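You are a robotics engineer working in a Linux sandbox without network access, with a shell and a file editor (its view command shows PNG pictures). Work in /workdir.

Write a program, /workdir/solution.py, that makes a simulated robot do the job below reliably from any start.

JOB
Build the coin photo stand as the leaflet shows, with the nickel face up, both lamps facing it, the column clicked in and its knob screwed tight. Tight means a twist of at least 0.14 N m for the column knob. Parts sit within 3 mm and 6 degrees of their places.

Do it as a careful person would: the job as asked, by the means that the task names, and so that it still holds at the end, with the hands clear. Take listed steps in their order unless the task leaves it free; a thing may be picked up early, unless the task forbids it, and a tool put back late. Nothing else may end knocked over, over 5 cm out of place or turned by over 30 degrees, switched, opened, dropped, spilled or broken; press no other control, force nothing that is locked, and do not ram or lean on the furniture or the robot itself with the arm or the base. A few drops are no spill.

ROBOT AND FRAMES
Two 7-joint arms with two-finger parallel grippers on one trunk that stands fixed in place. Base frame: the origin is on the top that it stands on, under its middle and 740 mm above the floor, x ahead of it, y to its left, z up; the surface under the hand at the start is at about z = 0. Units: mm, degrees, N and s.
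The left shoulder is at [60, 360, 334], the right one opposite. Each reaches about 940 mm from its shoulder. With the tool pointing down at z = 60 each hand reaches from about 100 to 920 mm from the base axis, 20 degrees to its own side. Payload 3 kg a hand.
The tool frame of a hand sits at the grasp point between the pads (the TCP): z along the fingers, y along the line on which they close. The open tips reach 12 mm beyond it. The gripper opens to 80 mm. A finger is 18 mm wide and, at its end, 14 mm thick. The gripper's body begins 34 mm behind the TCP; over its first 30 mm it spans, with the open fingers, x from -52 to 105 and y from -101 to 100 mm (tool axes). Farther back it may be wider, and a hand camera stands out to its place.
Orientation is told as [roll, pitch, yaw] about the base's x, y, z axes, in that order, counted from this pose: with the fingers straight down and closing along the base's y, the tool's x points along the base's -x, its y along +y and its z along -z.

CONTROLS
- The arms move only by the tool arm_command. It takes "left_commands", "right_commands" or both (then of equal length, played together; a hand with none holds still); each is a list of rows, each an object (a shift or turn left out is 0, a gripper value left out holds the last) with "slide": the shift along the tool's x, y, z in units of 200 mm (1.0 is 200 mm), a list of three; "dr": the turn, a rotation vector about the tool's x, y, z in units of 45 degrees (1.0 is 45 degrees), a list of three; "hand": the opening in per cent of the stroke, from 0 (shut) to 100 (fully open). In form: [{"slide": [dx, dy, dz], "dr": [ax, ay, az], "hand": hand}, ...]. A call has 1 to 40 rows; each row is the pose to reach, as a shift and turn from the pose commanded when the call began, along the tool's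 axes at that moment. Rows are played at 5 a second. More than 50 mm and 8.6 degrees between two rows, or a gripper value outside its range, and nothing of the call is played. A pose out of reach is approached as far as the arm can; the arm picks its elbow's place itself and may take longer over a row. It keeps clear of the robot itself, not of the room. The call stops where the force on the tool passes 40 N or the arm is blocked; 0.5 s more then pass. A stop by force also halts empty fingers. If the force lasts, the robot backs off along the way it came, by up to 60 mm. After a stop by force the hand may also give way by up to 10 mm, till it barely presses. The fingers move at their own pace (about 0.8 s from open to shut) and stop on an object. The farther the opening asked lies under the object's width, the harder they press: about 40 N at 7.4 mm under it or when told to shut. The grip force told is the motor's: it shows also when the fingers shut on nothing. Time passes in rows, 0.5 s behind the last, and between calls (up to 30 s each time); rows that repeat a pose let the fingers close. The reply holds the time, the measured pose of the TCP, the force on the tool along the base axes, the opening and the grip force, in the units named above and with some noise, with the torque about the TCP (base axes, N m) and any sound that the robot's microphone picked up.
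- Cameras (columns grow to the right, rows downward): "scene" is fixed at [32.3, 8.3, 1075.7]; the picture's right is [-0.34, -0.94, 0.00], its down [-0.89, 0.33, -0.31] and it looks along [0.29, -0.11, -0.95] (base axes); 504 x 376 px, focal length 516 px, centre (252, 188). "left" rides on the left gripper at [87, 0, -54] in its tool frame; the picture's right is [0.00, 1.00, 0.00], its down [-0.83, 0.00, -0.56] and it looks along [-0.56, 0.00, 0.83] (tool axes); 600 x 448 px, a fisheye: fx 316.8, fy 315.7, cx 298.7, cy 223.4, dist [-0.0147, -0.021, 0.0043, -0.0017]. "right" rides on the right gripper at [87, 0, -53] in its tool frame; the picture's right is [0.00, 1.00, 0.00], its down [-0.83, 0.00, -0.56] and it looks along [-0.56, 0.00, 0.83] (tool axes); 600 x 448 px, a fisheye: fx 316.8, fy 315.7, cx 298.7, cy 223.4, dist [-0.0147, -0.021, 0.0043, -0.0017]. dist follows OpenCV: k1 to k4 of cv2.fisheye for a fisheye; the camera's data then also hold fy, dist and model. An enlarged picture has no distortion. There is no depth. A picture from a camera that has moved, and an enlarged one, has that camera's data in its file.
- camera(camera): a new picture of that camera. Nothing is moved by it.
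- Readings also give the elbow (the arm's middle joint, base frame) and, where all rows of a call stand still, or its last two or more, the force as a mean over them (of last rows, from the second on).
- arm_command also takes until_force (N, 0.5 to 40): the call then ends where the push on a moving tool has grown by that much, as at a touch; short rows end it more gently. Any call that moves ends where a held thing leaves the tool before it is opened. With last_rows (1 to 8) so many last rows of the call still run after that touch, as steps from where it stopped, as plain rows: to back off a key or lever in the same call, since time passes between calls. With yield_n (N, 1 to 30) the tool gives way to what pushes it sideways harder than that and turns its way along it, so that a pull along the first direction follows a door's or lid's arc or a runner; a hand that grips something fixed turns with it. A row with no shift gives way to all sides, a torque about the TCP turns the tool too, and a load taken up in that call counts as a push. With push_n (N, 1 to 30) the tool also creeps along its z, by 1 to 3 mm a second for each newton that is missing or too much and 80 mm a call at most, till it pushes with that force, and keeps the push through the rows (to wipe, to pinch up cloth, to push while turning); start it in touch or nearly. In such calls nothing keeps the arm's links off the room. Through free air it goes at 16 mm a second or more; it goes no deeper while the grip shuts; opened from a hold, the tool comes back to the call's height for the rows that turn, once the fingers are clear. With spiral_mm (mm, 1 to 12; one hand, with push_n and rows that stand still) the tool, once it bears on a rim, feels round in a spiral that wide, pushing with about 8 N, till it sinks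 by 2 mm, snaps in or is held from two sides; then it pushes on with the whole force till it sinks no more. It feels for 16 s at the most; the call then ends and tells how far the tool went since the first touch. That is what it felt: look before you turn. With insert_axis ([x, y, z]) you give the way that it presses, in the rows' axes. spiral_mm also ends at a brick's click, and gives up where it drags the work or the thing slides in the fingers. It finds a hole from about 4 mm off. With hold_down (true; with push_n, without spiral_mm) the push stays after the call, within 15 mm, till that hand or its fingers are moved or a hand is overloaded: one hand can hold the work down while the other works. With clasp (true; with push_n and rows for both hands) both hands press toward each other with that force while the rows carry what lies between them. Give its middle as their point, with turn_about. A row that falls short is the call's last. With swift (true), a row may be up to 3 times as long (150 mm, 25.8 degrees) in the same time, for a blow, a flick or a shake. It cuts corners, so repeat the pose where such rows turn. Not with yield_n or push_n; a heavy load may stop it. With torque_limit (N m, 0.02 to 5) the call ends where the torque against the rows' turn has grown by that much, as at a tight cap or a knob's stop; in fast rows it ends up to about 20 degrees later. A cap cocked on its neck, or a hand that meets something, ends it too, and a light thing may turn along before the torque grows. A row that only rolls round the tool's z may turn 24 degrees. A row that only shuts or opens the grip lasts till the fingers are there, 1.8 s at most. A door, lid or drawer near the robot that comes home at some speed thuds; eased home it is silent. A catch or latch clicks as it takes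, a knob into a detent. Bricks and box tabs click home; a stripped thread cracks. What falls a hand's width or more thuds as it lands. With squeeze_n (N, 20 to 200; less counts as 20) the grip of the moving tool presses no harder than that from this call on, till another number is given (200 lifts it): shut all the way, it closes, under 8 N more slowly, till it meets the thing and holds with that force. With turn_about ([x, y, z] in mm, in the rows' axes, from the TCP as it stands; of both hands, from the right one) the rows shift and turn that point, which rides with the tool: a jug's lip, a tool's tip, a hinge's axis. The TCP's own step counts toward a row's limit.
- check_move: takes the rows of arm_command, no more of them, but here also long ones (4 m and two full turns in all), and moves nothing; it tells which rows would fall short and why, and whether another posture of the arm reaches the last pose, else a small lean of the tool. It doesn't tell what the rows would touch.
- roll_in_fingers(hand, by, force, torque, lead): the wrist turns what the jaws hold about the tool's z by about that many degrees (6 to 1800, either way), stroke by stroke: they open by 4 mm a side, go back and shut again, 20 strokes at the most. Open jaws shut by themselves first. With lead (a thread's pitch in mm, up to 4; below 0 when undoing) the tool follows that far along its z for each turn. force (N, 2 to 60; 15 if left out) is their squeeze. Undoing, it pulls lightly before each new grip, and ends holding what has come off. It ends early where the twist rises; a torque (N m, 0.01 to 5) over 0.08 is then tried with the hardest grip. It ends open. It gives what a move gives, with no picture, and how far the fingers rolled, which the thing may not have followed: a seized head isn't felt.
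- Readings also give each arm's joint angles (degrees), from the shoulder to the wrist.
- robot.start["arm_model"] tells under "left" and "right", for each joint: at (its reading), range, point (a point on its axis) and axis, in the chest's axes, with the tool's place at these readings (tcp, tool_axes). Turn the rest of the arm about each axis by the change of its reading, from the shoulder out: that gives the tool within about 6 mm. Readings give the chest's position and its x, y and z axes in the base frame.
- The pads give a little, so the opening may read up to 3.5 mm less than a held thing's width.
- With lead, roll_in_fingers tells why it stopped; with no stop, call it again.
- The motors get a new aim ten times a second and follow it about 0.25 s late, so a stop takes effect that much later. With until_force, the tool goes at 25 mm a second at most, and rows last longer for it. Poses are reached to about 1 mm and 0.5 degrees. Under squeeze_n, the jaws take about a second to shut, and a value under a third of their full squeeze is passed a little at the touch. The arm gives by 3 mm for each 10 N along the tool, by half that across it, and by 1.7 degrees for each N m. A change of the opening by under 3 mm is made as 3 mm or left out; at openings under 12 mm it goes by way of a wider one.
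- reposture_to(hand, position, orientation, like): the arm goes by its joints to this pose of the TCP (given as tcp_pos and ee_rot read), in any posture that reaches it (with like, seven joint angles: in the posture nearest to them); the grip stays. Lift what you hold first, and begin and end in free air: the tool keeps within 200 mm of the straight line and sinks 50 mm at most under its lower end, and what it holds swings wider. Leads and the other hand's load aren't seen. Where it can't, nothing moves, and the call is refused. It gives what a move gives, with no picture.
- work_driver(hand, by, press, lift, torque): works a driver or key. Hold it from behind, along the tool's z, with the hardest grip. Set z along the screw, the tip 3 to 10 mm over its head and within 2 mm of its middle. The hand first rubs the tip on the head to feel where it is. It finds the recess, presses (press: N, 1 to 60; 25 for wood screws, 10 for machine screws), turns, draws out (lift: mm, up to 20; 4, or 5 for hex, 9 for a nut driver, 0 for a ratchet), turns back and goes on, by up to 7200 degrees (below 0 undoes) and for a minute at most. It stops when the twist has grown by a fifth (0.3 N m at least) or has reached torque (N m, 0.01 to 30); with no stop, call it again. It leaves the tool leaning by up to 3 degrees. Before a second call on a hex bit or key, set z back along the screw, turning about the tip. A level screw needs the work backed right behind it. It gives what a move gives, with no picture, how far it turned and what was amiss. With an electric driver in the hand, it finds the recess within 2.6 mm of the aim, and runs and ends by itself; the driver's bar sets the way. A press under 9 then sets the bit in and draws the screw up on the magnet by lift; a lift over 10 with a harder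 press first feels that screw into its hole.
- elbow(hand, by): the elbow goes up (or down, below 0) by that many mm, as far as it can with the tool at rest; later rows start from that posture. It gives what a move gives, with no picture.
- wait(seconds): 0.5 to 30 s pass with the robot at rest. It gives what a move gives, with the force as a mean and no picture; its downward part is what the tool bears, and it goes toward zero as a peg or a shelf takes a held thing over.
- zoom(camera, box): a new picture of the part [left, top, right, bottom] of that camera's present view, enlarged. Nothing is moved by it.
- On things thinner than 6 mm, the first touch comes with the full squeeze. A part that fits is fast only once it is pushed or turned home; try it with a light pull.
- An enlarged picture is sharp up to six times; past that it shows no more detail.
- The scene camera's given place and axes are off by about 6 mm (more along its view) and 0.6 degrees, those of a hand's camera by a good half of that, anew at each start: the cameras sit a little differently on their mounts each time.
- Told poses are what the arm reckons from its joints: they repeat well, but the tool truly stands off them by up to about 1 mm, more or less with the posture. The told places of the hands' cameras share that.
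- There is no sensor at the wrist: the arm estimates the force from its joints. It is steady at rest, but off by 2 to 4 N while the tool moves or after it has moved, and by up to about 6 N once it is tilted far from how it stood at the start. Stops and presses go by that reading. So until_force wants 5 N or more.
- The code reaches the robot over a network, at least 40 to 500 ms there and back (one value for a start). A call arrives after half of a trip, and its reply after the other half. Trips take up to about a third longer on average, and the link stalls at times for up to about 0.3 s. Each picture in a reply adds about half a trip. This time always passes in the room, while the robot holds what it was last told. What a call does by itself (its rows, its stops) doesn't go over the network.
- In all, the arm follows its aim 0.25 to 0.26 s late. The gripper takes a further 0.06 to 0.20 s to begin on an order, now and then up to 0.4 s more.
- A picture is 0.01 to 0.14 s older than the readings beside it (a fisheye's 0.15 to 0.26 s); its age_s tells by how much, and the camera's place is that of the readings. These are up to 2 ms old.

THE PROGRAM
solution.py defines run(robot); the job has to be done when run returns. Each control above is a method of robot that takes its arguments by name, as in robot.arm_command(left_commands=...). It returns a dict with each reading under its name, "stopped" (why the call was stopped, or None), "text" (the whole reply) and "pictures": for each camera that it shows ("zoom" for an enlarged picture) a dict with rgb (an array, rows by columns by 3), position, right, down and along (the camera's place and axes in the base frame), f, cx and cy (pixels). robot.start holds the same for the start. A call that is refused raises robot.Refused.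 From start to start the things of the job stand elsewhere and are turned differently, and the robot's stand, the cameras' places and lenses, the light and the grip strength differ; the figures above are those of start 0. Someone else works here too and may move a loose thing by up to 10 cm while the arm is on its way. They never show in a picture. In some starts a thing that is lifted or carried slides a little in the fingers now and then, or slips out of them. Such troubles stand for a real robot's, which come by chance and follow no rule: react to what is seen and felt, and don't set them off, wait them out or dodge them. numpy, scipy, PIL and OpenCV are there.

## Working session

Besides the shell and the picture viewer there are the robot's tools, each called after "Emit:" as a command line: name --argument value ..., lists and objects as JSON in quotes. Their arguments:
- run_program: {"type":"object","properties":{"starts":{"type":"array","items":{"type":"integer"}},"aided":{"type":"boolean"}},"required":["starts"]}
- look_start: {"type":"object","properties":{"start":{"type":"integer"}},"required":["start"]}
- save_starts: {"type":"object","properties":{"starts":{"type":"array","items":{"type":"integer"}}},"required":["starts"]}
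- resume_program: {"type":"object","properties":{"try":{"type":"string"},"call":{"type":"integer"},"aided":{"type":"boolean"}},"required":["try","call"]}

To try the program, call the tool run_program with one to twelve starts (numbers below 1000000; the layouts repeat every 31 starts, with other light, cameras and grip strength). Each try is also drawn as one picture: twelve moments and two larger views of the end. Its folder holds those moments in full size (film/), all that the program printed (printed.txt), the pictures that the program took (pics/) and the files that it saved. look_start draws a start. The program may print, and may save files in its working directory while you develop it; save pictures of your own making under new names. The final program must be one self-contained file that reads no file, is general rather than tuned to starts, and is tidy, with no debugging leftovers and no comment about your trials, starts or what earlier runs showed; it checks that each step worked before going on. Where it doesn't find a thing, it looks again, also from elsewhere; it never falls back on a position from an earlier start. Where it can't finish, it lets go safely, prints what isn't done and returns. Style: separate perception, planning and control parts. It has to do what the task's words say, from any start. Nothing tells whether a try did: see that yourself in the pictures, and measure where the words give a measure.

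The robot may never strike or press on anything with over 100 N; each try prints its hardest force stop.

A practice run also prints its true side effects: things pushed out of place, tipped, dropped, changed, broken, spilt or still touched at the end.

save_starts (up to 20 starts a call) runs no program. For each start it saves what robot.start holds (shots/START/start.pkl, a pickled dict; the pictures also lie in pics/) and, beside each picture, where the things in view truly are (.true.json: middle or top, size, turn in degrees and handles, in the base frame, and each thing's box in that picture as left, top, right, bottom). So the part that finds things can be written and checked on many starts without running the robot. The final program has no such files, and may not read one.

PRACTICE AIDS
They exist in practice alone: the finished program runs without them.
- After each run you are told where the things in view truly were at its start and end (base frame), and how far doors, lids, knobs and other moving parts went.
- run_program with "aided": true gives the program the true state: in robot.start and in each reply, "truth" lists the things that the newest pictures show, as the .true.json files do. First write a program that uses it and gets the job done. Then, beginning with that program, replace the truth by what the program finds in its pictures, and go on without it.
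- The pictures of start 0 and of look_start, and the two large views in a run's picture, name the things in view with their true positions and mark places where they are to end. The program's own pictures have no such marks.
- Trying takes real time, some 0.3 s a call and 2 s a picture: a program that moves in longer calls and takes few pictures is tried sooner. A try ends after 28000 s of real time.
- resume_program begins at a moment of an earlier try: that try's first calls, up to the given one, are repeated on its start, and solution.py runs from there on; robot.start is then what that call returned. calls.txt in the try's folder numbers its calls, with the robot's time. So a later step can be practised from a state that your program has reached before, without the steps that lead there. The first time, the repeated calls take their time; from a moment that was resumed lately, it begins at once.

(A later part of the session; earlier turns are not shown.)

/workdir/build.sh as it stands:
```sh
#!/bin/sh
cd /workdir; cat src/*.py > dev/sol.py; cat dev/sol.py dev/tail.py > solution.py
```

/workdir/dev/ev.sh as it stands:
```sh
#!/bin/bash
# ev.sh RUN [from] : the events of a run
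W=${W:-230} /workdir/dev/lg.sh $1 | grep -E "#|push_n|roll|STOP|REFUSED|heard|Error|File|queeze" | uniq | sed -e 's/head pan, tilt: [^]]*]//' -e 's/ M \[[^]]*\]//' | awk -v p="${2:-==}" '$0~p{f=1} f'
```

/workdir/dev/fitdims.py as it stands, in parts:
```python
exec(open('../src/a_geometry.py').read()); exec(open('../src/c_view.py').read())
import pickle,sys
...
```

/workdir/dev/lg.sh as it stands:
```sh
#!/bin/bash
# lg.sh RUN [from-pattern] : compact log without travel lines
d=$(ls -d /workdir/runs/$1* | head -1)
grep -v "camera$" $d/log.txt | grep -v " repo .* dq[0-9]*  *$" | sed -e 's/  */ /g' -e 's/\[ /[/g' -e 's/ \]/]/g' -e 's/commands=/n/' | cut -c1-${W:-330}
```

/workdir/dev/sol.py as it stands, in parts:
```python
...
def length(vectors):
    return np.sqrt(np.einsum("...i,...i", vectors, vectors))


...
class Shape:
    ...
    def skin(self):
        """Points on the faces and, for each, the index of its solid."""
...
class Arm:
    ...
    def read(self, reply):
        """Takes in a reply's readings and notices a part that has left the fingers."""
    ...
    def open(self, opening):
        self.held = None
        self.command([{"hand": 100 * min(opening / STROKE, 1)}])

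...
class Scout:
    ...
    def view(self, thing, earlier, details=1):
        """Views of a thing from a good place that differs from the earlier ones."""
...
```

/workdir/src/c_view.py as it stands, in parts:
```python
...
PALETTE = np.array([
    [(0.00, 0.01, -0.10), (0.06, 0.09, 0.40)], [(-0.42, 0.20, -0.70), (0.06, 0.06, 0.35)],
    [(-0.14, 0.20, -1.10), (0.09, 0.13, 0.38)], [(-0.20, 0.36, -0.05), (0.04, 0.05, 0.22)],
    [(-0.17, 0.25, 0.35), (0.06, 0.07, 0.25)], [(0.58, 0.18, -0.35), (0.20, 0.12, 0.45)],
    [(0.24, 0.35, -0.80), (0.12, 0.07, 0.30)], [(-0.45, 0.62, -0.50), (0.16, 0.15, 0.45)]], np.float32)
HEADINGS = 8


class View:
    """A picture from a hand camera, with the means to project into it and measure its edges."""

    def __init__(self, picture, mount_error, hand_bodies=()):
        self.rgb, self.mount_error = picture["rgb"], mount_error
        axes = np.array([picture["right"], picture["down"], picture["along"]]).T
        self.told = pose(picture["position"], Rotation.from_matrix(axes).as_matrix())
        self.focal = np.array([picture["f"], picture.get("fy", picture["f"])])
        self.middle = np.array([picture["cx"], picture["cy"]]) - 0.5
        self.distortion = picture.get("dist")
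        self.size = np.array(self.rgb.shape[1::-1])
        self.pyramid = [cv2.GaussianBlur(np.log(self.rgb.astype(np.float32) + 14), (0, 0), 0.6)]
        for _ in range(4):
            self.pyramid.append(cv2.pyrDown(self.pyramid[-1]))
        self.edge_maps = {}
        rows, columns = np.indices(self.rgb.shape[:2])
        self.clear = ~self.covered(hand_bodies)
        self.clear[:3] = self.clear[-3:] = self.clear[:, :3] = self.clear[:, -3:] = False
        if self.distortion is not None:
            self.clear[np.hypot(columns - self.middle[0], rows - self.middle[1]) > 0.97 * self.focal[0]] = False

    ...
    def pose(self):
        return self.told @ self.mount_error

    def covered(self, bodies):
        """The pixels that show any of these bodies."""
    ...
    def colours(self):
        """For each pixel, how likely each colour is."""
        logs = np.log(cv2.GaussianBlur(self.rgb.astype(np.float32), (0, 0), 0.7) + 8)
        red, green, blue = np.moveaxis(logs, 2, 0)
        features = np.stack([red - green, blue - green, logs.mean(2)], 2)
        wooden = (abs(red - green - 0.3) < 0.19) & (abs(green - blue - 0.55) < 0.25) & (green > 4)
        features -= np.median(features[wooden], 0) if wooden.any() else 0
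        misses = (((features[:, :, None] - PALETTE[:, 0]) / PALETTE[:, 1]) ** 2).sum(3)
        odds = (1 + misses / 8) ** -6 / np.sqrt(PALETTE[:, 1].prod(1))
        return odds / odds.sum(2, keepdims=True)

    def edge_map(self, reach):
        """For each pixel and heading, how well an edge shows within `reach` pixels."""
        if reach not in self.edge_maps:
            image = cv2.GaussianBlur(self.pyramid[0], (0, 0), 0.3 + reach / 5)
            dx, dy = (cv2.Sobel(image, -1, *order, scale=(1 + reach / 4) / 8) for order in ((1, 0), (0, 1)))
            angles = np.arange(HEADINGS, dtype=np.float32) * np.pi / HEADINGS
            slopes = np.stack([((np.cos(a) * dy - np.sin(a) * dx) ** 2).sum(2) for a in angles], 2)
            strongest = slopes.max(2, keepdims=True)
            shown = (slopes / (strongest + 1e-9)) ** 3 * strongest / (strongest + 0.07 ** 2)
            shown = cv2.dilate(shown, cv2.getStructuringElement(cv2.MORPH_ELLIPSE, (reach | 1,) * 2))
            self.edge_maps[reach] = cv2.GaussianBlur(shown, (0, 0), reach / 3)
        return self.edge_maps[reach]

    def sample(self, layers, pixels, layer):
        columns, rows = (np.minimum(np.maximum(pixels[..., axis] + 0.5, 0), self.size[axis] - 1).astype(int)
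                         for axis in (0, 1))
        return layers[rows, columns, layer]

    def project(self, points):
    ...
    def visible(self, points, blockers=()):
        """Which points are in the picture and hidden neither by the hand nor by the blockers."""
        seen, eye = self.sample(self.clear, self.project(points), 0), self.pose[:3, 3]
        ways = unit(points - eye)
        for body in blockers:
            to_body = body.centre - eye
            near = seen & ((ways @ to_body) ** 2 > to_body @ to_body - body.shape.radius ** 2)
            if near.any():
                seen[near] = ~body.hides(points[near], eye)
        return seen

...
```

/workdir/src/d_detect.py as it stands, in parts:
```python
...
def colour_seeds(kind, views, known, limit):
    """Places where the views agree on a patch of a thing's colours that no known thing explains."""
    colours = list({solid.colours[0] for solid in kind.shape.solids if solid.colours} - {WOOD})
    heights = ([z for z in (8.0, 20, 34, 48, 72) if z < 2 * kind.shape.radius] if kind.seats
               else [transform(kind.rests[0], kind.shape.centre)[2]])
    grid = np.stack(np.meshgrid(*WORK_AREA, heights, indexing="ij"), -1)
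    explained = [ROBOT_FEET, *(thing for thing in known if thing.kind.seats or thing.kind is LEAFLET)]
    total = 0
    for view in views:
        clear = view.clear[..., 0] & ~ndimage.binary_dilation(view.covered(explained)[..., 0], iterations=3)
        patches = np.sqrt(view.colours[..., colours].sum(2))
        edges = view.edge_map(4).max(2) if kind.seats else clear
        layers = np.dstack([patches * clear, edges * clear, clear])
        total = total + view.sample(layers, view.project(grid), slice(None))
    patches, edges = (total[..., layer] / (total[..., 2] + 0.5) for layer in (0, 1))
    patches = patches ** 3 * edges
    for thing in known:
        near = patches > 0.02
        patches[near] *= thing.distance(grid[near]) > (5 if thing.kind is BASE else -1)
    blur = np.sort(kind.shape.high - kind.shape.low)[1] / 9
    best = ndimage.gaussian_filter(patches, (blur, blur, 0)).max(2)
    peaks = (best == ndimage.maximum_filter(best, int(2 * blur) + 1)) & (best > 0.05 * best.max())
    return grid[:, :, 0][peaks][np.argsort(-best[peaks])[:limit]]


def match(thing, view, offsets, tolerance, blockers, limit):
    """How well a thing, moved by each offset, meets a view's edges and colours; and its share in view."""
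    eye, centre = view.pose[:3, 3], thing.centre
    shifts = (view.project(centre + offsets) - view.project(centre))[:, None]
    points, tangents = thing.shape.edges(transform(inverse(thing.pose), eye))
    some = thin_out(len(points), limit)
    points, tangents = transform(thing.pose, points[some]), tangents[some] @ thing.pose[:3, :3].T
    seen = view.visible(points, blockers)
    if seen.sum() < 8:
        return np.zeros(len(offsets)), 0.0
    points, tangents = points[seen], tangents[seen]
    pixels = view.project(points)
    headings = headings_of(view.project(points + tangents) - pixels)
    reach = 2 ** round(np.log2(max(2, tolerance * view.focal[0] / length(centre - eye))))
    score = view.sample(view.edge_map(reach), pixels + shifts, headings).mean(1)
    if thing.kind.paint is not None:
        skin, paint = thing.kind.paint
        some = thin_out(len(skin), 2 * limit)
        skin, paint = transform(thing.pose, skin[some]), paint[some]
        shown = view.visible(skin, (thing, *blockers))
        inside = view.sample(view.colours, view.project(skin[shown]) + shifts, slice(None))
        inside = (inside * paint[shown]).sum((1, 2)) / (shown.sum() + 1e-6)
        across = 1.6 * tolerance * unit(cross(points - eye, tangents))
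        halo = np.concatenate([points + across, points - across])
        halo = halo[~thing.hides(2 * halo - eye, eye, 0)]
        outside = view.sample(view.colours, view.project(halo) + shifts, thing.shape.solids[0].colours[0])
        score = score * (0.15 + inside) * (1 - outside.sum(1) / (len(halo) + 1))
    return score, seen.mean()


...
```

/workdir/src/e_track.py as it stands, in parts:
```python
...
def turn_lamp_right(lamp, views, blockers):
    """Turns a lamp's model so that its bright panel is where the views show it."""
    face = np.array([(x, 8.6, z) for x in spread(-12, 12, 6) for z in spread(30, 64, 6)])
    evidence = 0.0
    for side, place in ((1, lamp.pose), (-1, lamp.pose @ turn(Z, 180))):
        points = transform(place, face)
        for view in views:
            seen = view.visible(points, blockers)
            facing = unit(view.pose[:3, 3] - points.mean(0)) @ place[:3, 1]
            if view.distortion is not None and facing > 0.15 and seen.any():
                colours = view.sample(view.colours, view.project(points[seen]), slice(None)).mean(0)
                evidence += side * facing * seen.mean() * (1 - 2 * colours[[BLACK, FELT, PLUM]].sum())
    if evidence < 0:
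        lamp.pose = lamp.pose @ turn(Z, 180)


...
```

```bash
cd /workdir && export OMP_NUM_THREADS=1 && grep -n "sample(\|\.clear\|\.colours\b" src/*.py | cut -c1-190 && python3 - <<'E'
p='src/c_view.py'; s=open(p).read()
s=s.replace('''HEADINGS = 8

''','''HEADINGS = 8


def as_bytes(shares):
    return np.rint(255 * shares).astype(np.uint8)

''')
s=s.replace('''        misses = (((features[:, :, None] - PALETTE[:, 0]) / PALETTE[:, 1]) ** 2).sum(3)
        odds = (1 + misses / 8) ** -6 / np.sqrt(PALETTE[:, 1].prod(1))
        return odds / odds.sum(2, keepdims=True)''','''        misses = np.dstack([length((features - mean) / deviation) for mean, deviation in PALETTE])
        odds = (1 + misses ** 2 / 8) ** -6 / np.sqrt(PALETTE[:, 1].prod(1))
        return as_bytes(odds / odds.sum(2, keepdims=True))''')
s=s.replace("self.edge_maps[reach] = cv2.GaussianBlur(shown, (0, 0), reach / 3)","self.edge_maps[reach] = as_bytes(cv2.GaussianBlur(shown, (0, 0), reach / 3))")
s=s.replace('''    def sample(self, layers, pixels, layer):
''','''    def sample(self, layers, pixels, layer=slice(None)):
        """The values, from 0 to 1, that layers of bytes hold at some pixels."""
''').replace("        return layers[rows, columns, layer]\n","        return layers[rows, columns, layer] / np.float32(255)\n")
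s=s.replace("seen, eye = self.sample(self.clear, self.project(points), 0), self.pose[:3, 3]","seen, eye = self.sample(self.clear, self.project(points), 0) > 0, self.pose[:3, 3]")
s=s.replace('''        self.clear = ~self.covered(hand_bodies)
        self.clear[:3] = self.clear[-3:] = self.clear[:, :3] = self.clear[:, -3:] = False
''','''        self.clear = as_bytes(~self.covered(hand_bodies))
        self.clear[:3] = self.clear[-3:] = self.clear[:, :3] = self.clear[:, -3:] = 0
''').replace("> 0.97 * self.focal[0]] = False","> 0.97 * self.focal[0]] = 0")
open(p,'w').write(s)
p='src/d_detect.py'; s=open(p).read()
s=s.replace('''        clear = view.clear[..., 0] & ~ndimage.binary_dilation(view.covered(explained)[..., 0], iterations=3)
        patches = np.sqrt(view.colours[..., colours].sum(2))
        edges = view.edge_map(4).max(2) if kind.seats else clear
        layers = np.dstack([patches * clear, edges * clear, clear])
        total = total + view.sample(layers, view.project(grid), slice(None))''','''        clear = view.clear[..., 0] * ~ndimage.binary_dilation(view.covered(explained)[..., 0], iterations=3)
        patches = as_bytes(np.sqrt(np.minimum(view.colours[..., colours].sum(2) / 255, 1)))
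        layers = np.dstack([patches, view.edge_map(4).max(2) if kind.seats else clear, clear])
        total = total + view.sample(layers & clear[..., None], view.project(grid))''')
s=s.replace("view.project(skin[shown]) + shifts, slice(None))","view.project(skin[shown]) + shifts)")
open(p,'w').write(s)
p='src/e_track.py'; s=open(p).read()
s=s.replace("view.project(points[seen]), slice(None))","view.project(points[seen]))")
open(p,'w').write(s)
E
./build.sh; cd dev; python3 mem.py; rm -rf ../runs/020_start*/pics
```

```text
src/b_shapes.py:46:            row[list(solid.colours)] = 0.6
src/b_shapes.py:47:            row[list(solid.colours[:1])] = 1
src/c_view.py:32:        self.clear = ~self.covered(hand_bodies)
src/c_view.py:33:        self.clear[:3] = self.clear[-3:] = self.clear[:, :3] = self.clear[:, -3:] = False
src/c_view.py:35:            self.clear[np.hypot(columns - self.middle[0], rows - self.middle[1]) > 0.97 * self.focal[0]] = False
src/c_view.py:75:    def sample(self, layers, pixels, layer):
src/c_view.py:94:        seen, eye = self.sample(self.clear, self.project(points), 0), self.pose[:3, 3]
src/d_detect.py:28:    colours = list({solid.colours[0] for solid in kind.shape.solids if solid.colours} - {WOOD})
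src/d_detect.py:35:        clear = view.clear[..., 0] & ~ndimage.binary_dilation(view.covered(explained)[..., 0], iterations=3)
src/d_detect.py:36:        patches = np.sqrt(view.colours[..., colours].sum(2))
src/d_detect.py:39:        total = total + view.sample(layers, view.project(grid), slice(None))
src/d_detect.py:65:    score = view.sample(view.edge_map(reach), pixels + shifts, headings).mean(1)
src/d_detect.py:71:        inside = view.sample(view.colours, view.project(skin[shown]) + shifts, slice(None))
src/d_detect.py:76:        outside = view.sample(view.colours, view.project(halo) + shifts, thing.shape.solids[0].colours[0])
src/d_detect.py:180:        seen = view.sample(view.clear, pixels, 0)
src/d_detect.py:181:        shown += (seen * view.sample(view.edge_map(4), pixels, headings_of(view.project(line + X) - pixels))).sum(1)
src/e_track.py:61:                colours = view.sample(view.colours, view.project(points[seen]), slice(None)).mean(0)
import 79 MB peak; now 80 t 0.4
views 222 MB peak; now 222 t 0.7
base[(np.float64(0.62), [363.0, -58.0, 20.0])] 300 MB peak; now 300 t 3.0
leaflet[(np.float64(0.66), [580.0, -107.0, 133.0])] 314 MB peak; now 314 t 5.2
stage parts board[(np.float64(0.69), [338.0, 195.0, 11.0])] 327 MB peak; now 327 t 7.5
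camera parts board[(np.float64(0.59), [338.0, -301.0, 13.0])] 327 MB peak; now 327 t 9.4
camera arm[(np.float64(0.95), [341.0, -307.0, 17.0])] 337 MB peak; now 321 t 10.8
spacer[(np.float64(0.79), [280.0, -458.0, 14.0])] 337 MB peak; now 321 t 11.7
coin stage[(np.float64(0.64), [241.0, 131.0, 18.0])] 337 MB peak; now 321 t 12.3
column[(np.float64(0.64), [403.0, -232.0, 77.0])] 337 MB peak; now 321 t 12.5
macro camera[(np.float64(0.59), [254.0, -279.0, 47.0])] 337 MB peak; now 321 t 14.8
diffuser tube[(np.float64(0.5), [332.0, 121.0, 27.0])] 337 MB peak; now 321 t 15.4
nickel capsule[(np.float64(0.64), [241.0, 309.0, 11.0])] 337 MB peak; now 321 t 15.9
knob[(np.float64(0.58), [253.0, -356.0, 15.0])] 337 MB peak; now 321 t 16.4
lamp[(np.float64(0.58), [310.0, 220.0, 46.0]), (np.float64(0.49), [422.0, 214.0, 46.0])] 337 MB peak; now 321 t 20.1
[[2, 8, 4], [2, 8, 4], [4, 2, 8], [8, 4, 2, 16], [2, 8, 4], [2, 8, 4], [8, 4, 2], [8, 4, 2, 16]]
```

Emit:
run_program --starts '[9,4,6,11,5,14]'

```text
start 9: the program ran to its end; ended at 1164 s after 702 calls; force stops 0; side effects: none; picture: runs/021_start9/film.png
truly, at the start (base frame, mm): photo stand base middle [356.0, 47.0, 20.0], turned 72.0 degrees; coin stage middle [278.0, 264.0, 18.0], turned -48.0 degrees; nickel capsule middle [217.0, 383.0, 10.0], turned 44.0 degrees; diffuser tube middle [363.0, 246.0, 28.0], turned -173.0 degrees; plug-in lamp middle [319.0, 453.0, 8.0], turned -161.0 degrees; plug-in lamp middle [382.0, 367.0, 44.0], turned -10.0 degrees; height spacer middle [499.0, -232.0, 16.0], turned 16.0 degrees; camera arm middle [330.0, -190.0, 18.0], turned 0.0 degrees; macro camera middle [408.0, -319.0, 49.0], turned 11.0 degrees; square column middle [405.0, -155.0, 80.0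], turned -90.0 degrees; column knob middle [232.0, -242.0, 18.0], turned -2.0 degrees; photo stand leaflet middle [622.0, 2.0, 133.0], turned -82.0 degrees; camera parts board middle [335.0, -220.0, 14.0], turned -90.0 degrees; stage parts board middle [335.0, 295.0, 11.0], turned -90.0 degrees
truly, at the end (base frame, mm): photo stand base middle [349.0, 52.0, 20.0], turned 71.0 degrees; coin stage middle [369.0, 46.0, 28.0], turned -6.0 degrees; nickel capsule middle [370.0, 46.0, 39.0], turned -13.0 degrees; diffuser tube middle [370.0, 47.0, 44.0], turned 170.0 degrees; plug-in lamp middle [391.0, 108.0, 46.0], turned -19.0 degrees; plug-in lamp middle [348.0, -17.0, 46.0], turned 161.0 degrees; height spacer middle [296.0, 70.0, 78.0], turned -109.0 degrees; camera arm middle [334.0, 57.0, 125.0], turned 71.0 degrees; macro camera middle [369.0, 44.0, 129.0], turned -8.0 degrees; column knob middle [297.0, 70.0, 146.0], turned -43.0 degrees
The stand is built.

start 4: the program ran to its end; ended at 405 s after 241 calls; force stops 0; side effects: ps lamp0 is still touched; picture: runs/021_start4/film.png
truly, at the start (base frame, mm): photo stand base middle [365.0, -139.0, 20.0], turned -95.0 degrees; coin stage middle [275.0, 40.0, 18.0], turned -90.0 degrees; nickel capsule middle [202.0, 227.0, 5.0], turned -147.0 degrees; diffuser tube middle [350.0, 24.0, 28.0], turned -146.0 degrees; plug-in lamp middle [339.0, 258.0, 8.0], turned -40.0 degrees; plug-in lamp middle [427.0, 147.0, 44.0], turned -178.0 degrees; height spacer middle [264.0, -316.0, 46.0], turned -173.0 degrees; camera arm middle [205.0, -335.0, 16.0], turned 4.0 degrees; macro camera middle [355.0, -445.0, 49.0], turned 6.0 degrees; square column middle [405.0, -355.0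, 80.0], turned -90.0 degrees; column knob middle [284.0, -510.0, 18.0], turned -13.0 degrees; photo stand leaflet middle [612.0, -205.0, 133.0], turned -78.0 degrees; camera parts board middle [335.0, -420.0, 14.0], turned -90.0 degrees; stage parts board middle [335.0, 95.0, 11.0], turned -90.0 degrees
truly, at the end (base frame, mm): photo stand base middle [365.0, -139.0, 20.0], turned -95.0 degrees; coin stage middle [343.0, -138.0, 28.0], turned 41.0 degrees; nickel capsule middle [342.0, -139.0, 39.0], turned -107.0 degrees; diffuser tube middle [342.0, -139.0, 44.0], turned 164.0 degrees; plug-in lamp middle [353.0, -80.0, 312.0], turned -5.0 degrees; plug-in lamp middle [427.0, 147.0, 44.0], turned -178.0 degrees; height spacer middle [264.0, -316.0, 46.0], turned -173.0 degrees; camera arm middle [205.0, -335.0, 16.0], turned 4.0 degrees; macro camera middle [355.0, -445.0, 49.0], turned 6.0 degrees; square column middle [405.0, -355.0, 80.0], turned -90.0 degrees; column knob middle [284.0, -510.0, 18.0], turned -13.0 degrees; photo stand leaflet middle [612.0, -205.0, 133.0], turned -78.0 degrees; stage parts board middle [335.0, 95.0, 11.0], turned -90.0 degrees
Not fitted: lamp, lamp, column, spacer, camera arm, knob, macro camera

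start 6: the program ran to its end; ended at 820 s after 594 calls; force stops 0; side effects: ps column is still touched; picture: runs/021_start6/film.png
truly, at the start (base frame, mm): photo stand base middle [304.0, -153.0, 20.0], turned 160.0 degrees; coin stage middle [250.0, 12.0, 18.0], turned -44.0 degrees; nickel capsule middle [221.0, 149.0, 11.0], turned -37.0 degrees; diffuser tube middle [349.0, 87.0, 28.0], turned 140.0 degrees; plug-in lamp middle [277.0, 240.0, 36.0], turned -146.0 degrees; plug-in lamp middle [518.0, 132.0, 18.0], turned 151.0 degrees; height spacer middle [455.0, -278.0, 16.0], turned -46.0 degrees; camera arm middle [297.0, -354.0, 18.0], turned 60.0 degrees; macro camera middle [329.0, -500.0, 49.0], turned 20.0 degrees; square column middle [412.0, -375.0, 80.0], turned -93.0 degrees; column knob middle [211.0, -479.0, 17.0], turned 62.0 degrees; photo stand leaflet middle [627.0, -149.0, 133.0], turned -77.0 degrees; camera parts board middle [339.0, -437.0, 14.0], turned -93.0 degrees; stage parts board middle [335.0, 95.0, 11.0], turned -90.0 degrees
truly, at the end (base frame, mm): photo stand base middle [297.0, -168.0, 20.0], turned 163.0 degrees; coin stage middle [303.0, -147.0, 28.0], turned 134.0 degrees; nickel capsule middle [303.0, -146.0, 39.0], turned -124.0 degrees; diffuser tube middle [304.0, -146.0, 44.0], turned 169.0 degrees; plug-in lamp middle [366.0, -167.0, 46.0], turned -107.0 degrees; plug-in lamp middle [240.0, -128.0, 46.0], turned 73.0 degrees; height spacer middle [455.0, -278.0, 16.0], turned -46.0 degrees; camera arm middle [297.0, -354.0, 18.0], turned 60.0 degrees; macro camera middle [329.0, -500.0, 49.0], turned 20.0 degrees; square column middle [281.0, -220.0, 229.0], turned 162.0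 degrees; column knob middle [211.0, -479.0, 17.0], turned 62.0 degrees; camera parts board middle [339.0, -437.0, 14.0], turned -93.0 degrees; photo stand leaflet middle [627.0, -149.0, 133.0], turned -77.0 degrees; stage parts board middle [335.0, 95.0, 11.0], turned -90.0 degrees
Not fitted: column, spacer, camera arm, knob, macro camera

start 11: the program ran to its end; ended at 590 s after 468 calls; force stops 0; side effects: ps column is still touched; picture: runs/021_start11/film.png
truly, at the start (base frame, mm): photo stand base middle [324.0, -67.0, 20.0], turned -161.0 degrees; coin stage middle [306.0, 128.0, 18.0], turned -177.0 degrees; nickel capsule middle [294.0, 289.0, 13.0], turned -174.0 degrees; diffuser tube middle [385.0, 140.0, 28.0], turned -90.0 degrees; plug-in lamp middle [219.0, 332.0, 36.0], turned -104.0 degrees; plug-in lamp middle [392.0, 359.0, 18.0], turned 97.0 degrees; height spacer middle [400.0, -379.0, 46.0], turned -76.0 degrees; camera arm middle [271.0, -280.0, 18.0], turned -74.0 degrees; macro camera middle [332.0, -423.0, 49.0], turned 47.0 degrees; square column middle [403.0, -253.0, 80.0], turned -91.0 degrees; column knob middle [235.0, -418.0, 18.0], turned 80.0 degrees; photo stand leaflet middle [611.0, -95.0, 133.0], turned -89.0 degrees; camera parts board middle [331.0, -317.0, 14.0], turned -91.0 degrees; stage parts board middle [335.0, 195.0, 11.0], turned -90.0 degrees
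truly, at the end (base frame, mm): photo stand base middle [329.0, -83.0, 20.0], turned -160.0 degrees; coin stage middle [321.0, -62.0, 28.0], turned 144.0 degrees; nickel capsule middle [321.0, -61.0, 39.0], turned -155.0 degrees; diffuser tube middle [321.0, -61.0, 44.0], turned -129.0 degrees; plug-in lamp middle [397.0, -76.0, 42.0], turned 49.0 degrees; plug-in lamp middle [260.0, -84.0, 46.0], turned 110.0 degrees; height spacer middle [400.0, -379.0, 46.0], turned -76.0 degrees; camera arm middle [271.0, -280.0, 18.0], turned -74.0 degrees; macro camera middle [332.0, -423.0, 49.0], turned 47.0 degrees; square column middle [348.0, -136.0, 281.0], turned -70.0 degrees; column knob middle [235.0, -418.0, 18.0], turned 80.0 degrees; photo stand leaflet middle [611.0, -95.0, 133.0], turned -89.0 degrees; camera parts board middle [331.0, -317.0, 14.0], turned -91.0 degrees
Not fitted: column, spacer, camera arm, knob, macro camera

start 5: the program ran to its end; ended at 769 s after 526 calls; force stops 0; side effects: ps column is still touched; picture: runs/021_start5/film.png
truly, at the start (base frame, mm): photo stand base middle [378.0, 44.0, 20.0], turned -92.0 degrees; coin stage middle [268.0, 280.0, 18.0], turned 84.0 degrees; nickel capsule middle [261.0, 438.0, 5.0], turned 32.0 degrees; diffuser tube middle [343.0, 261.0, 28.0], turned -19.0 degrees; plug-in lamp middle [227.0, 356.0, 44.0], turned -53.0 degrees; plug-in lamp middle [440.0, 283.0, 44.0], turned -83.0 degrees; height spacer middle [326.0, -133.0, 46.0], turned 0.0 degrees; camera arm middle [214.0, -140.0, 18.0], turned -89.0 degrees; macro camera middle [523.0, -325.0, 19.0], turned 118.0 degrees; square column middle [406.0, -155.0, 80.0], turned -90.0 degrees; column knob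 middle [156.0, -246.0, 10.0], turned -58.0 degrees; photo stand leaflet middle [583.0, 75.0, 133.0], turned -90.0 degrees; camera parts board middle [336.0, -220.0, 14.0], turned -90.0 degrees; stage parts board middle [335.0, 295.0, 11.0], turned -90.0 degrees
truly, at the end (base frame, mm): photo stand base middle [383.0, 43.0, 20.0], turned -92.0 degrees; coin stage middle [361.0, 44.0, 28.0], turned 111.0 degrees; nickel capsule middle [361.0, 44.0, 39.0], turned -106.0 degrees; diffuser tube middle [360.0, 45.0, 44.0], turned 161.0 degrees; plug-in lamp middle [364.0, 110.0, 46.0], turned -2.0 degrees; plug-in lamp middle [359.0, -22.0, 46.0], turned 178.0 degrees; height spacer middle [326.0, -133.0, 46.0], turned 0.0 degrees; camera arm middle [214.0, -140.0, 18.0], turned -89.0 degrees; macro camera middle [523.0, -325.0, 19.0], turned 118.0 degrees; square column middle [437.0, 43.0, 328.0], turned -2.0 degrees; column knob middle [156.0, -246.0, 10.0], turned -58.0 degrees; photo stand leaflet middle [583.0, 75.0, 133.0], turned -90.0 degrees
Not fitted: column, spacer, camera arm, knob, macro camera

start 14: the program ran to its end; ended at 556 s after 416 calls; force stops 0; side effects: ps column is still touched; picture: runs/021_start14/film.png
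truly, at the start (base frame, mm): photo stand base middle [373.0, 33.0, 20.0], turned 92.0 degrees; coin stage middle [296.0, 255.0, 18.0], turned 56.0 degrees; nickel capsule middle [233.0, 429.0, 5.0], turned 75.0 degrees; diffuser tube middle [396.0, 225.0, 28.0], turned 43.0 degrees; plug-in lamp middle [340.0, 379.0, 44.0], turned 176.0 degrees; plug-in lamp middle [434.0, 387.0, 44.0], turned -12.0 degrees; height spacer middle [509.0, -205.0, 16.0], turned -47.0 degrees; camera arm middle [233.0, -140.0, 18.0], turned -95.0 degrees; macro camera middle [339.0, -409.0, 19.0], turned 150.0 degrees; square column middle [405.0, -155.0, 80.0], turned -90.0 degrees; column knob middle [249.0, -292.0, 18.0], turned -56.0 degrees; photo stand leaflet middle [612.0, 109.0, 133.0], turned -90.0 degrees; stage parts board middle [335.0, 295.0, 11.0], turned -90.0 degrees; camera parts board middle [335.0, -220.0, 14.0], turned -90.0 degrees
truly, at the end (base frame, mm): photo stand base middle [360.0, 35.0, 20.0], turned 92.0 degrees; coin stage middle [382.0, 36.0, 28.0], turned 8.0 degrees; nickel capsule middle [382.0, 36.0, 39.0], turned -107.0 degrees; diffuser tube middle [382.0, 36.0, 44.0], turned -150.0 degrees; plug-in lamp middle [380.0, 102.0, 46.0], turned 2.0 degrees; plug-in lamp middle [384.0, -30.0, 46.0], turned -179.0 degrees; height spacer middle [509.0, -205.0, 16.0], turned -47.0 degrees; camera arm middle [233.0, -140.0, 18.0], turned -95.0 degrees; macro camera middle [339.0, -409.0, 19.0], turned 150.0 degrees; square column middle [308.0, 25.0, 327.0], turned 2.0 degrees; column knob middle [249.0, -292.0, 18.0], turned -56.0 degrees; photo stand leaflet middle [612.0, 109.0, 133.0], turned -90.0 degrees; camera parts board middle [335.0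, -220.0, 14.0], turned -90.0 degrees
Not fitted: column, spacer, camera arm, knob, macro camera
```

```bash
cd /workdir; dev/ev.sh 021_start14 "== column" | cut -c1-200 | head -60; echo; dev/ev.sh 021_start4 "== lamp" | cut -c1-220 | head -30
```

```text
 # == column 0
 # inspect 0.82 [-0.41 -0.5 0.08]
 # plan left 1.43 tilts 0.01 0.03 seat
 # inspect 0.85 [0. 0.57 0.08]
317 t424 arm_ l n4 queeze_n=70 [405.6 -155.1 123.4] [-0. -0. -90.] w 20.1 g 39.5 F [-1.1 0.5 0.4] 
 # held 0.72 [0.1 0.39 0.39 0.26 -0.44 -0.07]
 # base 0.73 [0.54 0.16 0.13 -0.05 0.01 0.05]
 # held 0.73 [-0.37 -0.13 0.28 0.14 0.25 -0.01]
 # base 0.72 [-0.14 0.08 -0.1 0. -0.01 0.05]
 # miss [0.4 0.02 -0.]
333 t442 arm_ l n7 il_force=11 [318.5 30.8 122.7] [0. 0. 2.] w 19.9 g 39.1 F [0. -0.1 1.6] STOP 
 # down [0.29 -0.32 0.3 0.02 0.13 0.1]
335 t446 arm_ l n8 push_n=30 [318.3 31.2 121.2] [0. 0. 2.] w 19.9 g 39.0 F [-6.9 9.7 28.8] heard: snap
 # SETBACK the arm falls short
 # == column 1
 # inspect 0.78 [-2.34 -0.2 1.86]
 # plan left 1.43 tilts 0.01 0.02 seat
 # inspect 0.75 [4.35 0.37 -0.11]
352 t470 arm_ l n4 queeze_n=70 [317.3 31.2 121.2] [-0. 1. -178.] w 19.9 g 39.2 F [-1.1 2.8 1.1] 
353 t473 arm_ l n13 [317.9 31.5 183.] [-0. 1. -178.] w 19.9 g 38.9 F [-1.1 1.4 -0.5] heard: pop
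 # held 0.69 [-1.97 -0.11 3.24 0.49 -4.4 -0.05]
 # base 0.38 [1.1 2.91 0.02 0.01 0.01 0.26]
 # held 0.65 [-1.33 0.01 0.31 0.14 0.35 0.18]
 # base 0.63 [0.02 5.86 0.18 0.05 -0. -0.01]
 # miss [-0.28 0.67 -0.]
367 t486 arm_ l n7 il_force=11 [312.1 32.2 126.6] [0. 4. -177.] w 19.9 g 39.1 F [-1.4 1.1 -0.4] STOP 
 # down [-0.39 -0.52 0.45 -0.05 0.19 0.18]
369 t489 arm_ l n8 push_n=30 [312.5 31.3 125.4] [0. 4. -178.] w 19.9 g 38.9 F [-5. 8.5 28.9] heard: snap
 # SETBACK the arm falls short
 # == column 2
 # inspect 0.78 [2.71 0. 1.61]
 # plan left 1.92 tilts 0.0 0.04 seat
 # inspect 0.68 [-2.76 2.12 -0.06]
386 t512 arm_ l n4 queeze_n=70 [309. 33.6 124.2] [0. 0. -88.] w 20.1 g 38.6 F [-0.6 0.8 1.4] 
387 t515 arm_ l n13 [309.1 33.9 185.9] [0. 0. -88.] w 19.9 g 39.0 F [0.1 1.1 -1.] heard: pop
 # held 0.59 [-0.46 -0.22 2.64 0.54 0.55 -0.17]
 # base 0.68 [1.41 4. 0.21 -0.04 0. -0.79]
 # held 0.67 [0.23 -0.24 0.38 -0.05 -0.23 -0.02]
 # base 0.69 [0.05 0.12 -0.1 0.02 -0.01 0.01]
 # miss [0.1 0.44 -0.]
401 t529 arm_ l n7 il_force=11 [305.7 33.7 127.] [0. -0. -88.] w 19.9 g 38.2 F [-0.1 1.9 0.] STOP 
 # down [0.24 0.19 1.16 -0.07 -0.08 -0.13]
403 t532 arm_ l n8 push_n=30 [305.9 33.6 126.7] [0. -0. -88.] w 19.9 g 39.1 F [-5.8 12.7 30.] 
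404 t535 arm_ l n8 push_n=30 [306.2 33.5 126.5] [0. -1. -88.] w 19.9 g 39.3 F [-2.8 10.8 25.9] 
405 t537 arm_ l n8 push_n=30 [306.2 33.5 126.4] [0. -1. -88.] w 19.9 g 39.3 F [-3.4 12.3 30.3] 
 # SETBACK the arm falls short
 # == column 3
 # SETBACK the arm finds no way there
 # == column 4
 # SETBACK the arm finds no way there
 # == column 5
 # SETBACK the arm finds no way there
 # == column 6
 # SETBACK the arm finds no way there
 # == column 7
 # SETBACK the arm finds no way there
 # == column 8
 # SETBACK the arm finds no way there
 # == column 9
 # SETBACK the arm finds no way there

 # == lamp 0
 # inspect 0.7 [0.86 0.91 -3.6]
 # plan left 15.86 tilts 25.39 59.91 seat
 # inspect 0.77 [-2.16 -1.63 4.01]
200 t342 arm_ l n4 queeze_n=60 [356.4 278.1 20.3] [0. -30. -130.] w 35.3 g 42.7 F [0.9 1.7 2.] 
 # held 0.84 [0.43 0.53 0.73 0.12 14.63 0.04]
 # base 0.65 [0.46 0.83 -0.14 0.01 0.1 0.03]
 # held 0.84 [-5.59 -0.63 5.44 -0.19 -0.07 -0.01]
 # base 0.65 [0. -0.45 0.09 0. 0. -0.01]
 # miss [-0.35 -0.21 -0.]
217 t367 arm_ l n9 il_force=9 [347.2 -84.9 89.4] [-0. 45. -95.] w 35.3 g 42.9 F [0.6 0.3 -0.4] STOP 
 # down [-0.08 0.28 6.98 0.15 0.16 -0.24]
219 t372 arm_ l n10 push_n=14.0 [347.5 -85.3 89.4] [0. 45. -95.] w 35.3 g 43.5 F [-0.9 1.3 11.8] 
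 # held 0.81 [0.1 0.16 -0.14 0.07 0.18 -0.02]
 # gap [-0.71 0.42 7.22 -0.14 0.2 -0.15]
224 t378 arm_ l n10 push_n=30 [347.9 -86.7 89.6] [0. 46. -95.] w 35.3 g 42.9 F [-2. 4.5 28.] 
 # held 0.83 [-0.43 0.02 0.77 0.02 -0.19 -0.02]
 # gap [-1.34 1.35 6.63 -0.35 0.19 -0.12]
 # SETBACK the arm falls short
 # == lamp 1
 # SETBACK the arm finds no way there
 # == lamp 2
 # SETBACK the arm finds no way there
 # == lamp 3
 # SETBACK the arm finds no way there
 # == lamp 4
 # SETBACK the arm finds no way there
 # == lamp 5
 # SETBACK the arm finds no way there
 # == lamp 6
```

```bash
cd /workdir; W=200 dev/lg.sh 021_start14 | awk '$1>=333 && $1<=338 || $1>=403 && $1<=416' | cut -c1-200; W=200 dev/lg.sh 021_start4 | awk '$1>=186 && $1<=204 || $1>=223 && $1<=241' | cut -c1-200
```

```text
333 t442 arm_ l n7 il_force=11 [318.5 30.8 122.7] [0. 0. 2.] w 19.9 g 39.1 F [0. -0.1 1.6] M [0. 0.01 0.03] STOP 
335 t446 arm_ l n8 push_n=30 [318.3 31.2 121.2] [0. 0. 2.] w 19.9 g 39.0 F [-6.9 9.7 28.8] M [0.07 0.13 0.09] heard: snap
336 t448 arm_ l n1 [318.1 31.4 121.1] [0. 0. 2.] w 33.0 g 0.0 F [-0.1 1.3 -0.1] M [-0.04 -0.06 0.06] 
337 t449 arm_ l n5 [317.5 31.1 135.4] [0. 0. 2.] w 33.0 g 0.0 F [-1. 1.6 0.2] M [-0.07 -0.03 -0.16] 
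338 t452 arm_ l n8 [317.2 31.4 175.6] [0. 0. 2.] w 33.0 g 0.0 F [-0.1 0.4 0.8] M [-0.13 0.11 -0.17] 
403 t532 arm_ l n8 push_n=30 [305.9 33.6 126.7] [0. -0. -88.] w 19.9 g 39.1 F [-5.8 12.7 30.] M [0.1 0.31 0.1] 
404 t535 arm_ l n8 push_n=30 [306.2 33.5 126.5] [0. -1. -88.] w 19.9 g 39.3 F [-2.8 10.8 25.9] M [-0.45 0.31 -0.01] 
405 t537 arm_ l n8 push_n=30 [306.2 33.5 126.4] [0. -1. -88.] w 19.9 g 39.3 F [-3.4 12.3 30.3] M [0.12 0.42 0.02] 
406 t540 arm_ l n12 [304.9 33.6 172.5] [0. -0. -88.] w 19.9 g 38.9 F [-0.9 2. 0.4] M [-0.2 0.1 -0.18] 
407 t542 arm_ l n4 [304.9 32.8 192.8] [0. -0. -88.] w 19.9 g 39.4 F [-0.7 0.3 0.] M [0.01 -0.04 -0.22] 
408 t543 arm_ l n5 [305.6 32.7 212.5] [0. -0. -88.] w 19.9 g 38.9 F [0.4 0.5 0.8] M [-0.04 0.16 -0.26] 
409 t545 arm_ l n4 [305.3 31.8 232.4] [0. -0. -88.] w 19.9 g 38.8 F [-0.9 0.9 0.1] M [-0.01 0.04 -0.24] 
410 t546 arm_ l n4 [305.9 31.2 252.7] [0. -0. -88.] w 19.9 g 39.3 F [0.5 0.4 -0.6] M [0.02 0.12 -0.2] 
411 t548 arm_ l n5 [306.2 30.6 272.8] [0. -0. -88.] w 19.9 g 39.5 F [-0.2 0.5 -0.9] M [0.07 -0.08 -0.22] 
412 t549 arm_ l n5 [306.6 29.8 293.5] [0. -0. -88.] w 19.9 g 39.1 F [-0.6 0.1 -0.8] M [0.02 -0.04 -0.31] 
413 t551 arm_ l n5 [306.8 29. 313.8] [0. -0. -88.] w 19.9 g 39.0 F [0.3 0.5 0.] M [-0.03 0.07 -0.18] 
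414 t553 arm_ l n5 [307.4 28.4 334.2] [0. -0. -88.] w 19.9 g 39.4 F [-1.1 0.6 -0.1] M [0.05 -0.02 -0.1] 
415 t554 arm_ l n5 [307.5 27.2 354.4] [0. -0. -88.] w 19.9 g 39.2 F [-1.5 0.4 -1.1] M [-0.04 -0.09 -0.25] 
416 t556 arm_ l n5 [308.2 26.1 374.5] [0. -0. -88.] w 19.9 g 39.3 F [-0.8 0.8 -1.3] M [-0.07 -0.14 -0.13] 
192 t328 arm_ l n1 [375.6 257. 114.7] [0. 12. -0.] w 49.3 g 0.3 F [0.5 1.9 0.9] M [-0.22 0.12 0.17] 
198 t338 arm_ l n2 [357. 277.7 45.8] [0. -30. -130.] w 49.3 g 0.0 F [-0.7 0.6 -0.2] M [-0.28 0.09 0.13] 
199 t340 arm_ l n5 il_force=10 [356.3 278.1 20.4] [0. -30. -130.] w 49.3 g 0.2 F [-0.1 1.7 1.5] M [-0.15 0. 0.1] 
200 t342 arm_ l n4 queeze_n=60 [356.4 278.1 20.3] [0. -30. -130.] w 35.3 g 42.7 F [0.9 1.7 2.] M [-0.23 0.14 0.25] 
201 t344 arm_ l n6 [356.4 277.8 49.6] [0. -30. -130.] w 35.3 g 43.0 F [-1.4 0.7 -0.4] M [-0.24 -0.14 0.2] 
202 t345 arm_ l n1 [355.8 278.5 80.1] [0. -30. -130.] w 35.3 g 43.3 F [-0.6 0.6 1.5] M [-0.03 0.06 -0.08] 
224 t378 arm_ l n10 push_n=30 [347.9 -86.7 89.6] [0. 46. -95.] w 35.3 g 42.9 F [-2. 4.5 28.] M [0.42 0.2 0.15] 
229 t384 arm_ l n6 [347.4 -84.3 108.] [0. 45. -95.] w 35.3 g 43.6 F [-0.2 -0.4 -2.6] M [0.19 -0.04 -0.12] 
230 t386 arm_ l n5 [347.7 -84.9 127.7] [-0. 45. -95.] w 35.3 g 42.7 F [-0.1 -0.7 -1.7] M [0.17 -0.1 0.04] 
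231 t388 arm_ l n4 [347.9 -85.3 147.5] [0. 45. -95.] w 35.3 g 43.7 F [-0.2 -0.1 -0.7] M [0.19 -0.16 -0.09] 
232 t389 arm_ l n4 [348.5 -85.4 167.2] [-0. 45. -95.] w 35.3 g 43.1 F [0.1 0.6 -1.5] M [-0.05 -0.13 0.12] 
233 t391 arm_ l n4 [348.5 -85.2 186.7] [0. 45. -95.] w 35.3 g 43.0 F [0.3 -0.3 -2.1] M [0.1 -0.2 0.04] 
234 t393 arm_ l n4 [348.9 -85.2 205.8] [-0. 45. -95.] w 35.3 g 43.0 F [0.3 -1.9 -1.9] M [0.33 -0.05 0.06] 
235 t395 arm_ l n4 [349.4 -85.5 225.6] [-0. 45. -95.] w 35.3 g 43.1 F [-0.1 0.3 -1.8] M [0.11 -0.19 0.05] 
236 t396 arm_ l n4 [349.5 -85.5 245.2] [0. 45. -95.] w 35.3 g 43.1 F [0. -0.5 -1.8] M [0.02 -0.07 0.] 
237 t398 arm_ l n4 [349.6 -85.6 264.2] [0. 45. -95.] w 35.3 g 42.9 F [0.2 0.5 -0.2] M [-0.08 -0.02 0.17] 
238 t400 arm_ l n4 [350.2 -85.8 283.4] [0. 45. -95.] w 35.3 g 43.6 F [1.9 -0.2 -2.] M [0.06 0.11 0.25] 
239 t402 arm_ l n4 [351. -86.6 302.9] [0. 45. -95.] w 35.3 g 42.7 F [-0.3 -2.5 0.1] M [0.16 -0.01 -0.09] 
240 t403 arm_ l n4 [351.6 -87.2 322.7] [0. 45. -95.] w 35.3 g 43.2 F [0.3 -0.7 -1.6] M [0.19 -0.16 -0.02] 
241 t405 arm_ l n4 [352.3 -87.3 342.2] [-0. 45. -95.] w 35.3 g 42.4 F [1.1 0.4 -1.1] M [0.09 -0.1 0.19] 
```

```bash
cd /workdir/dev; export OMP_NUM_THREADS=1; grep -n "camera$" ../runs/021_start4/log.txt | awk -F'[: ]' '$2>180 && $2<228{printf $2" "}'; python3 vw.py 021_start4 190 196 205 214 215 222
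```

```text
190 196 208 213 221 226 Traceback (most recent call last):
  File "/workdir/dev/vw.py", line 13, in <module>
    v,th=view_of(P[n]); im=v.rgb.copy() if raw else draw(v,th,th)
                 ~^^^
KeyError: 205
```

```bash
cd /workdir/dev; export OMP_NUM_THREADS=1; python3 vw.py 021_start4 191 197 209 213 215 228
```

```text
(no output)
```

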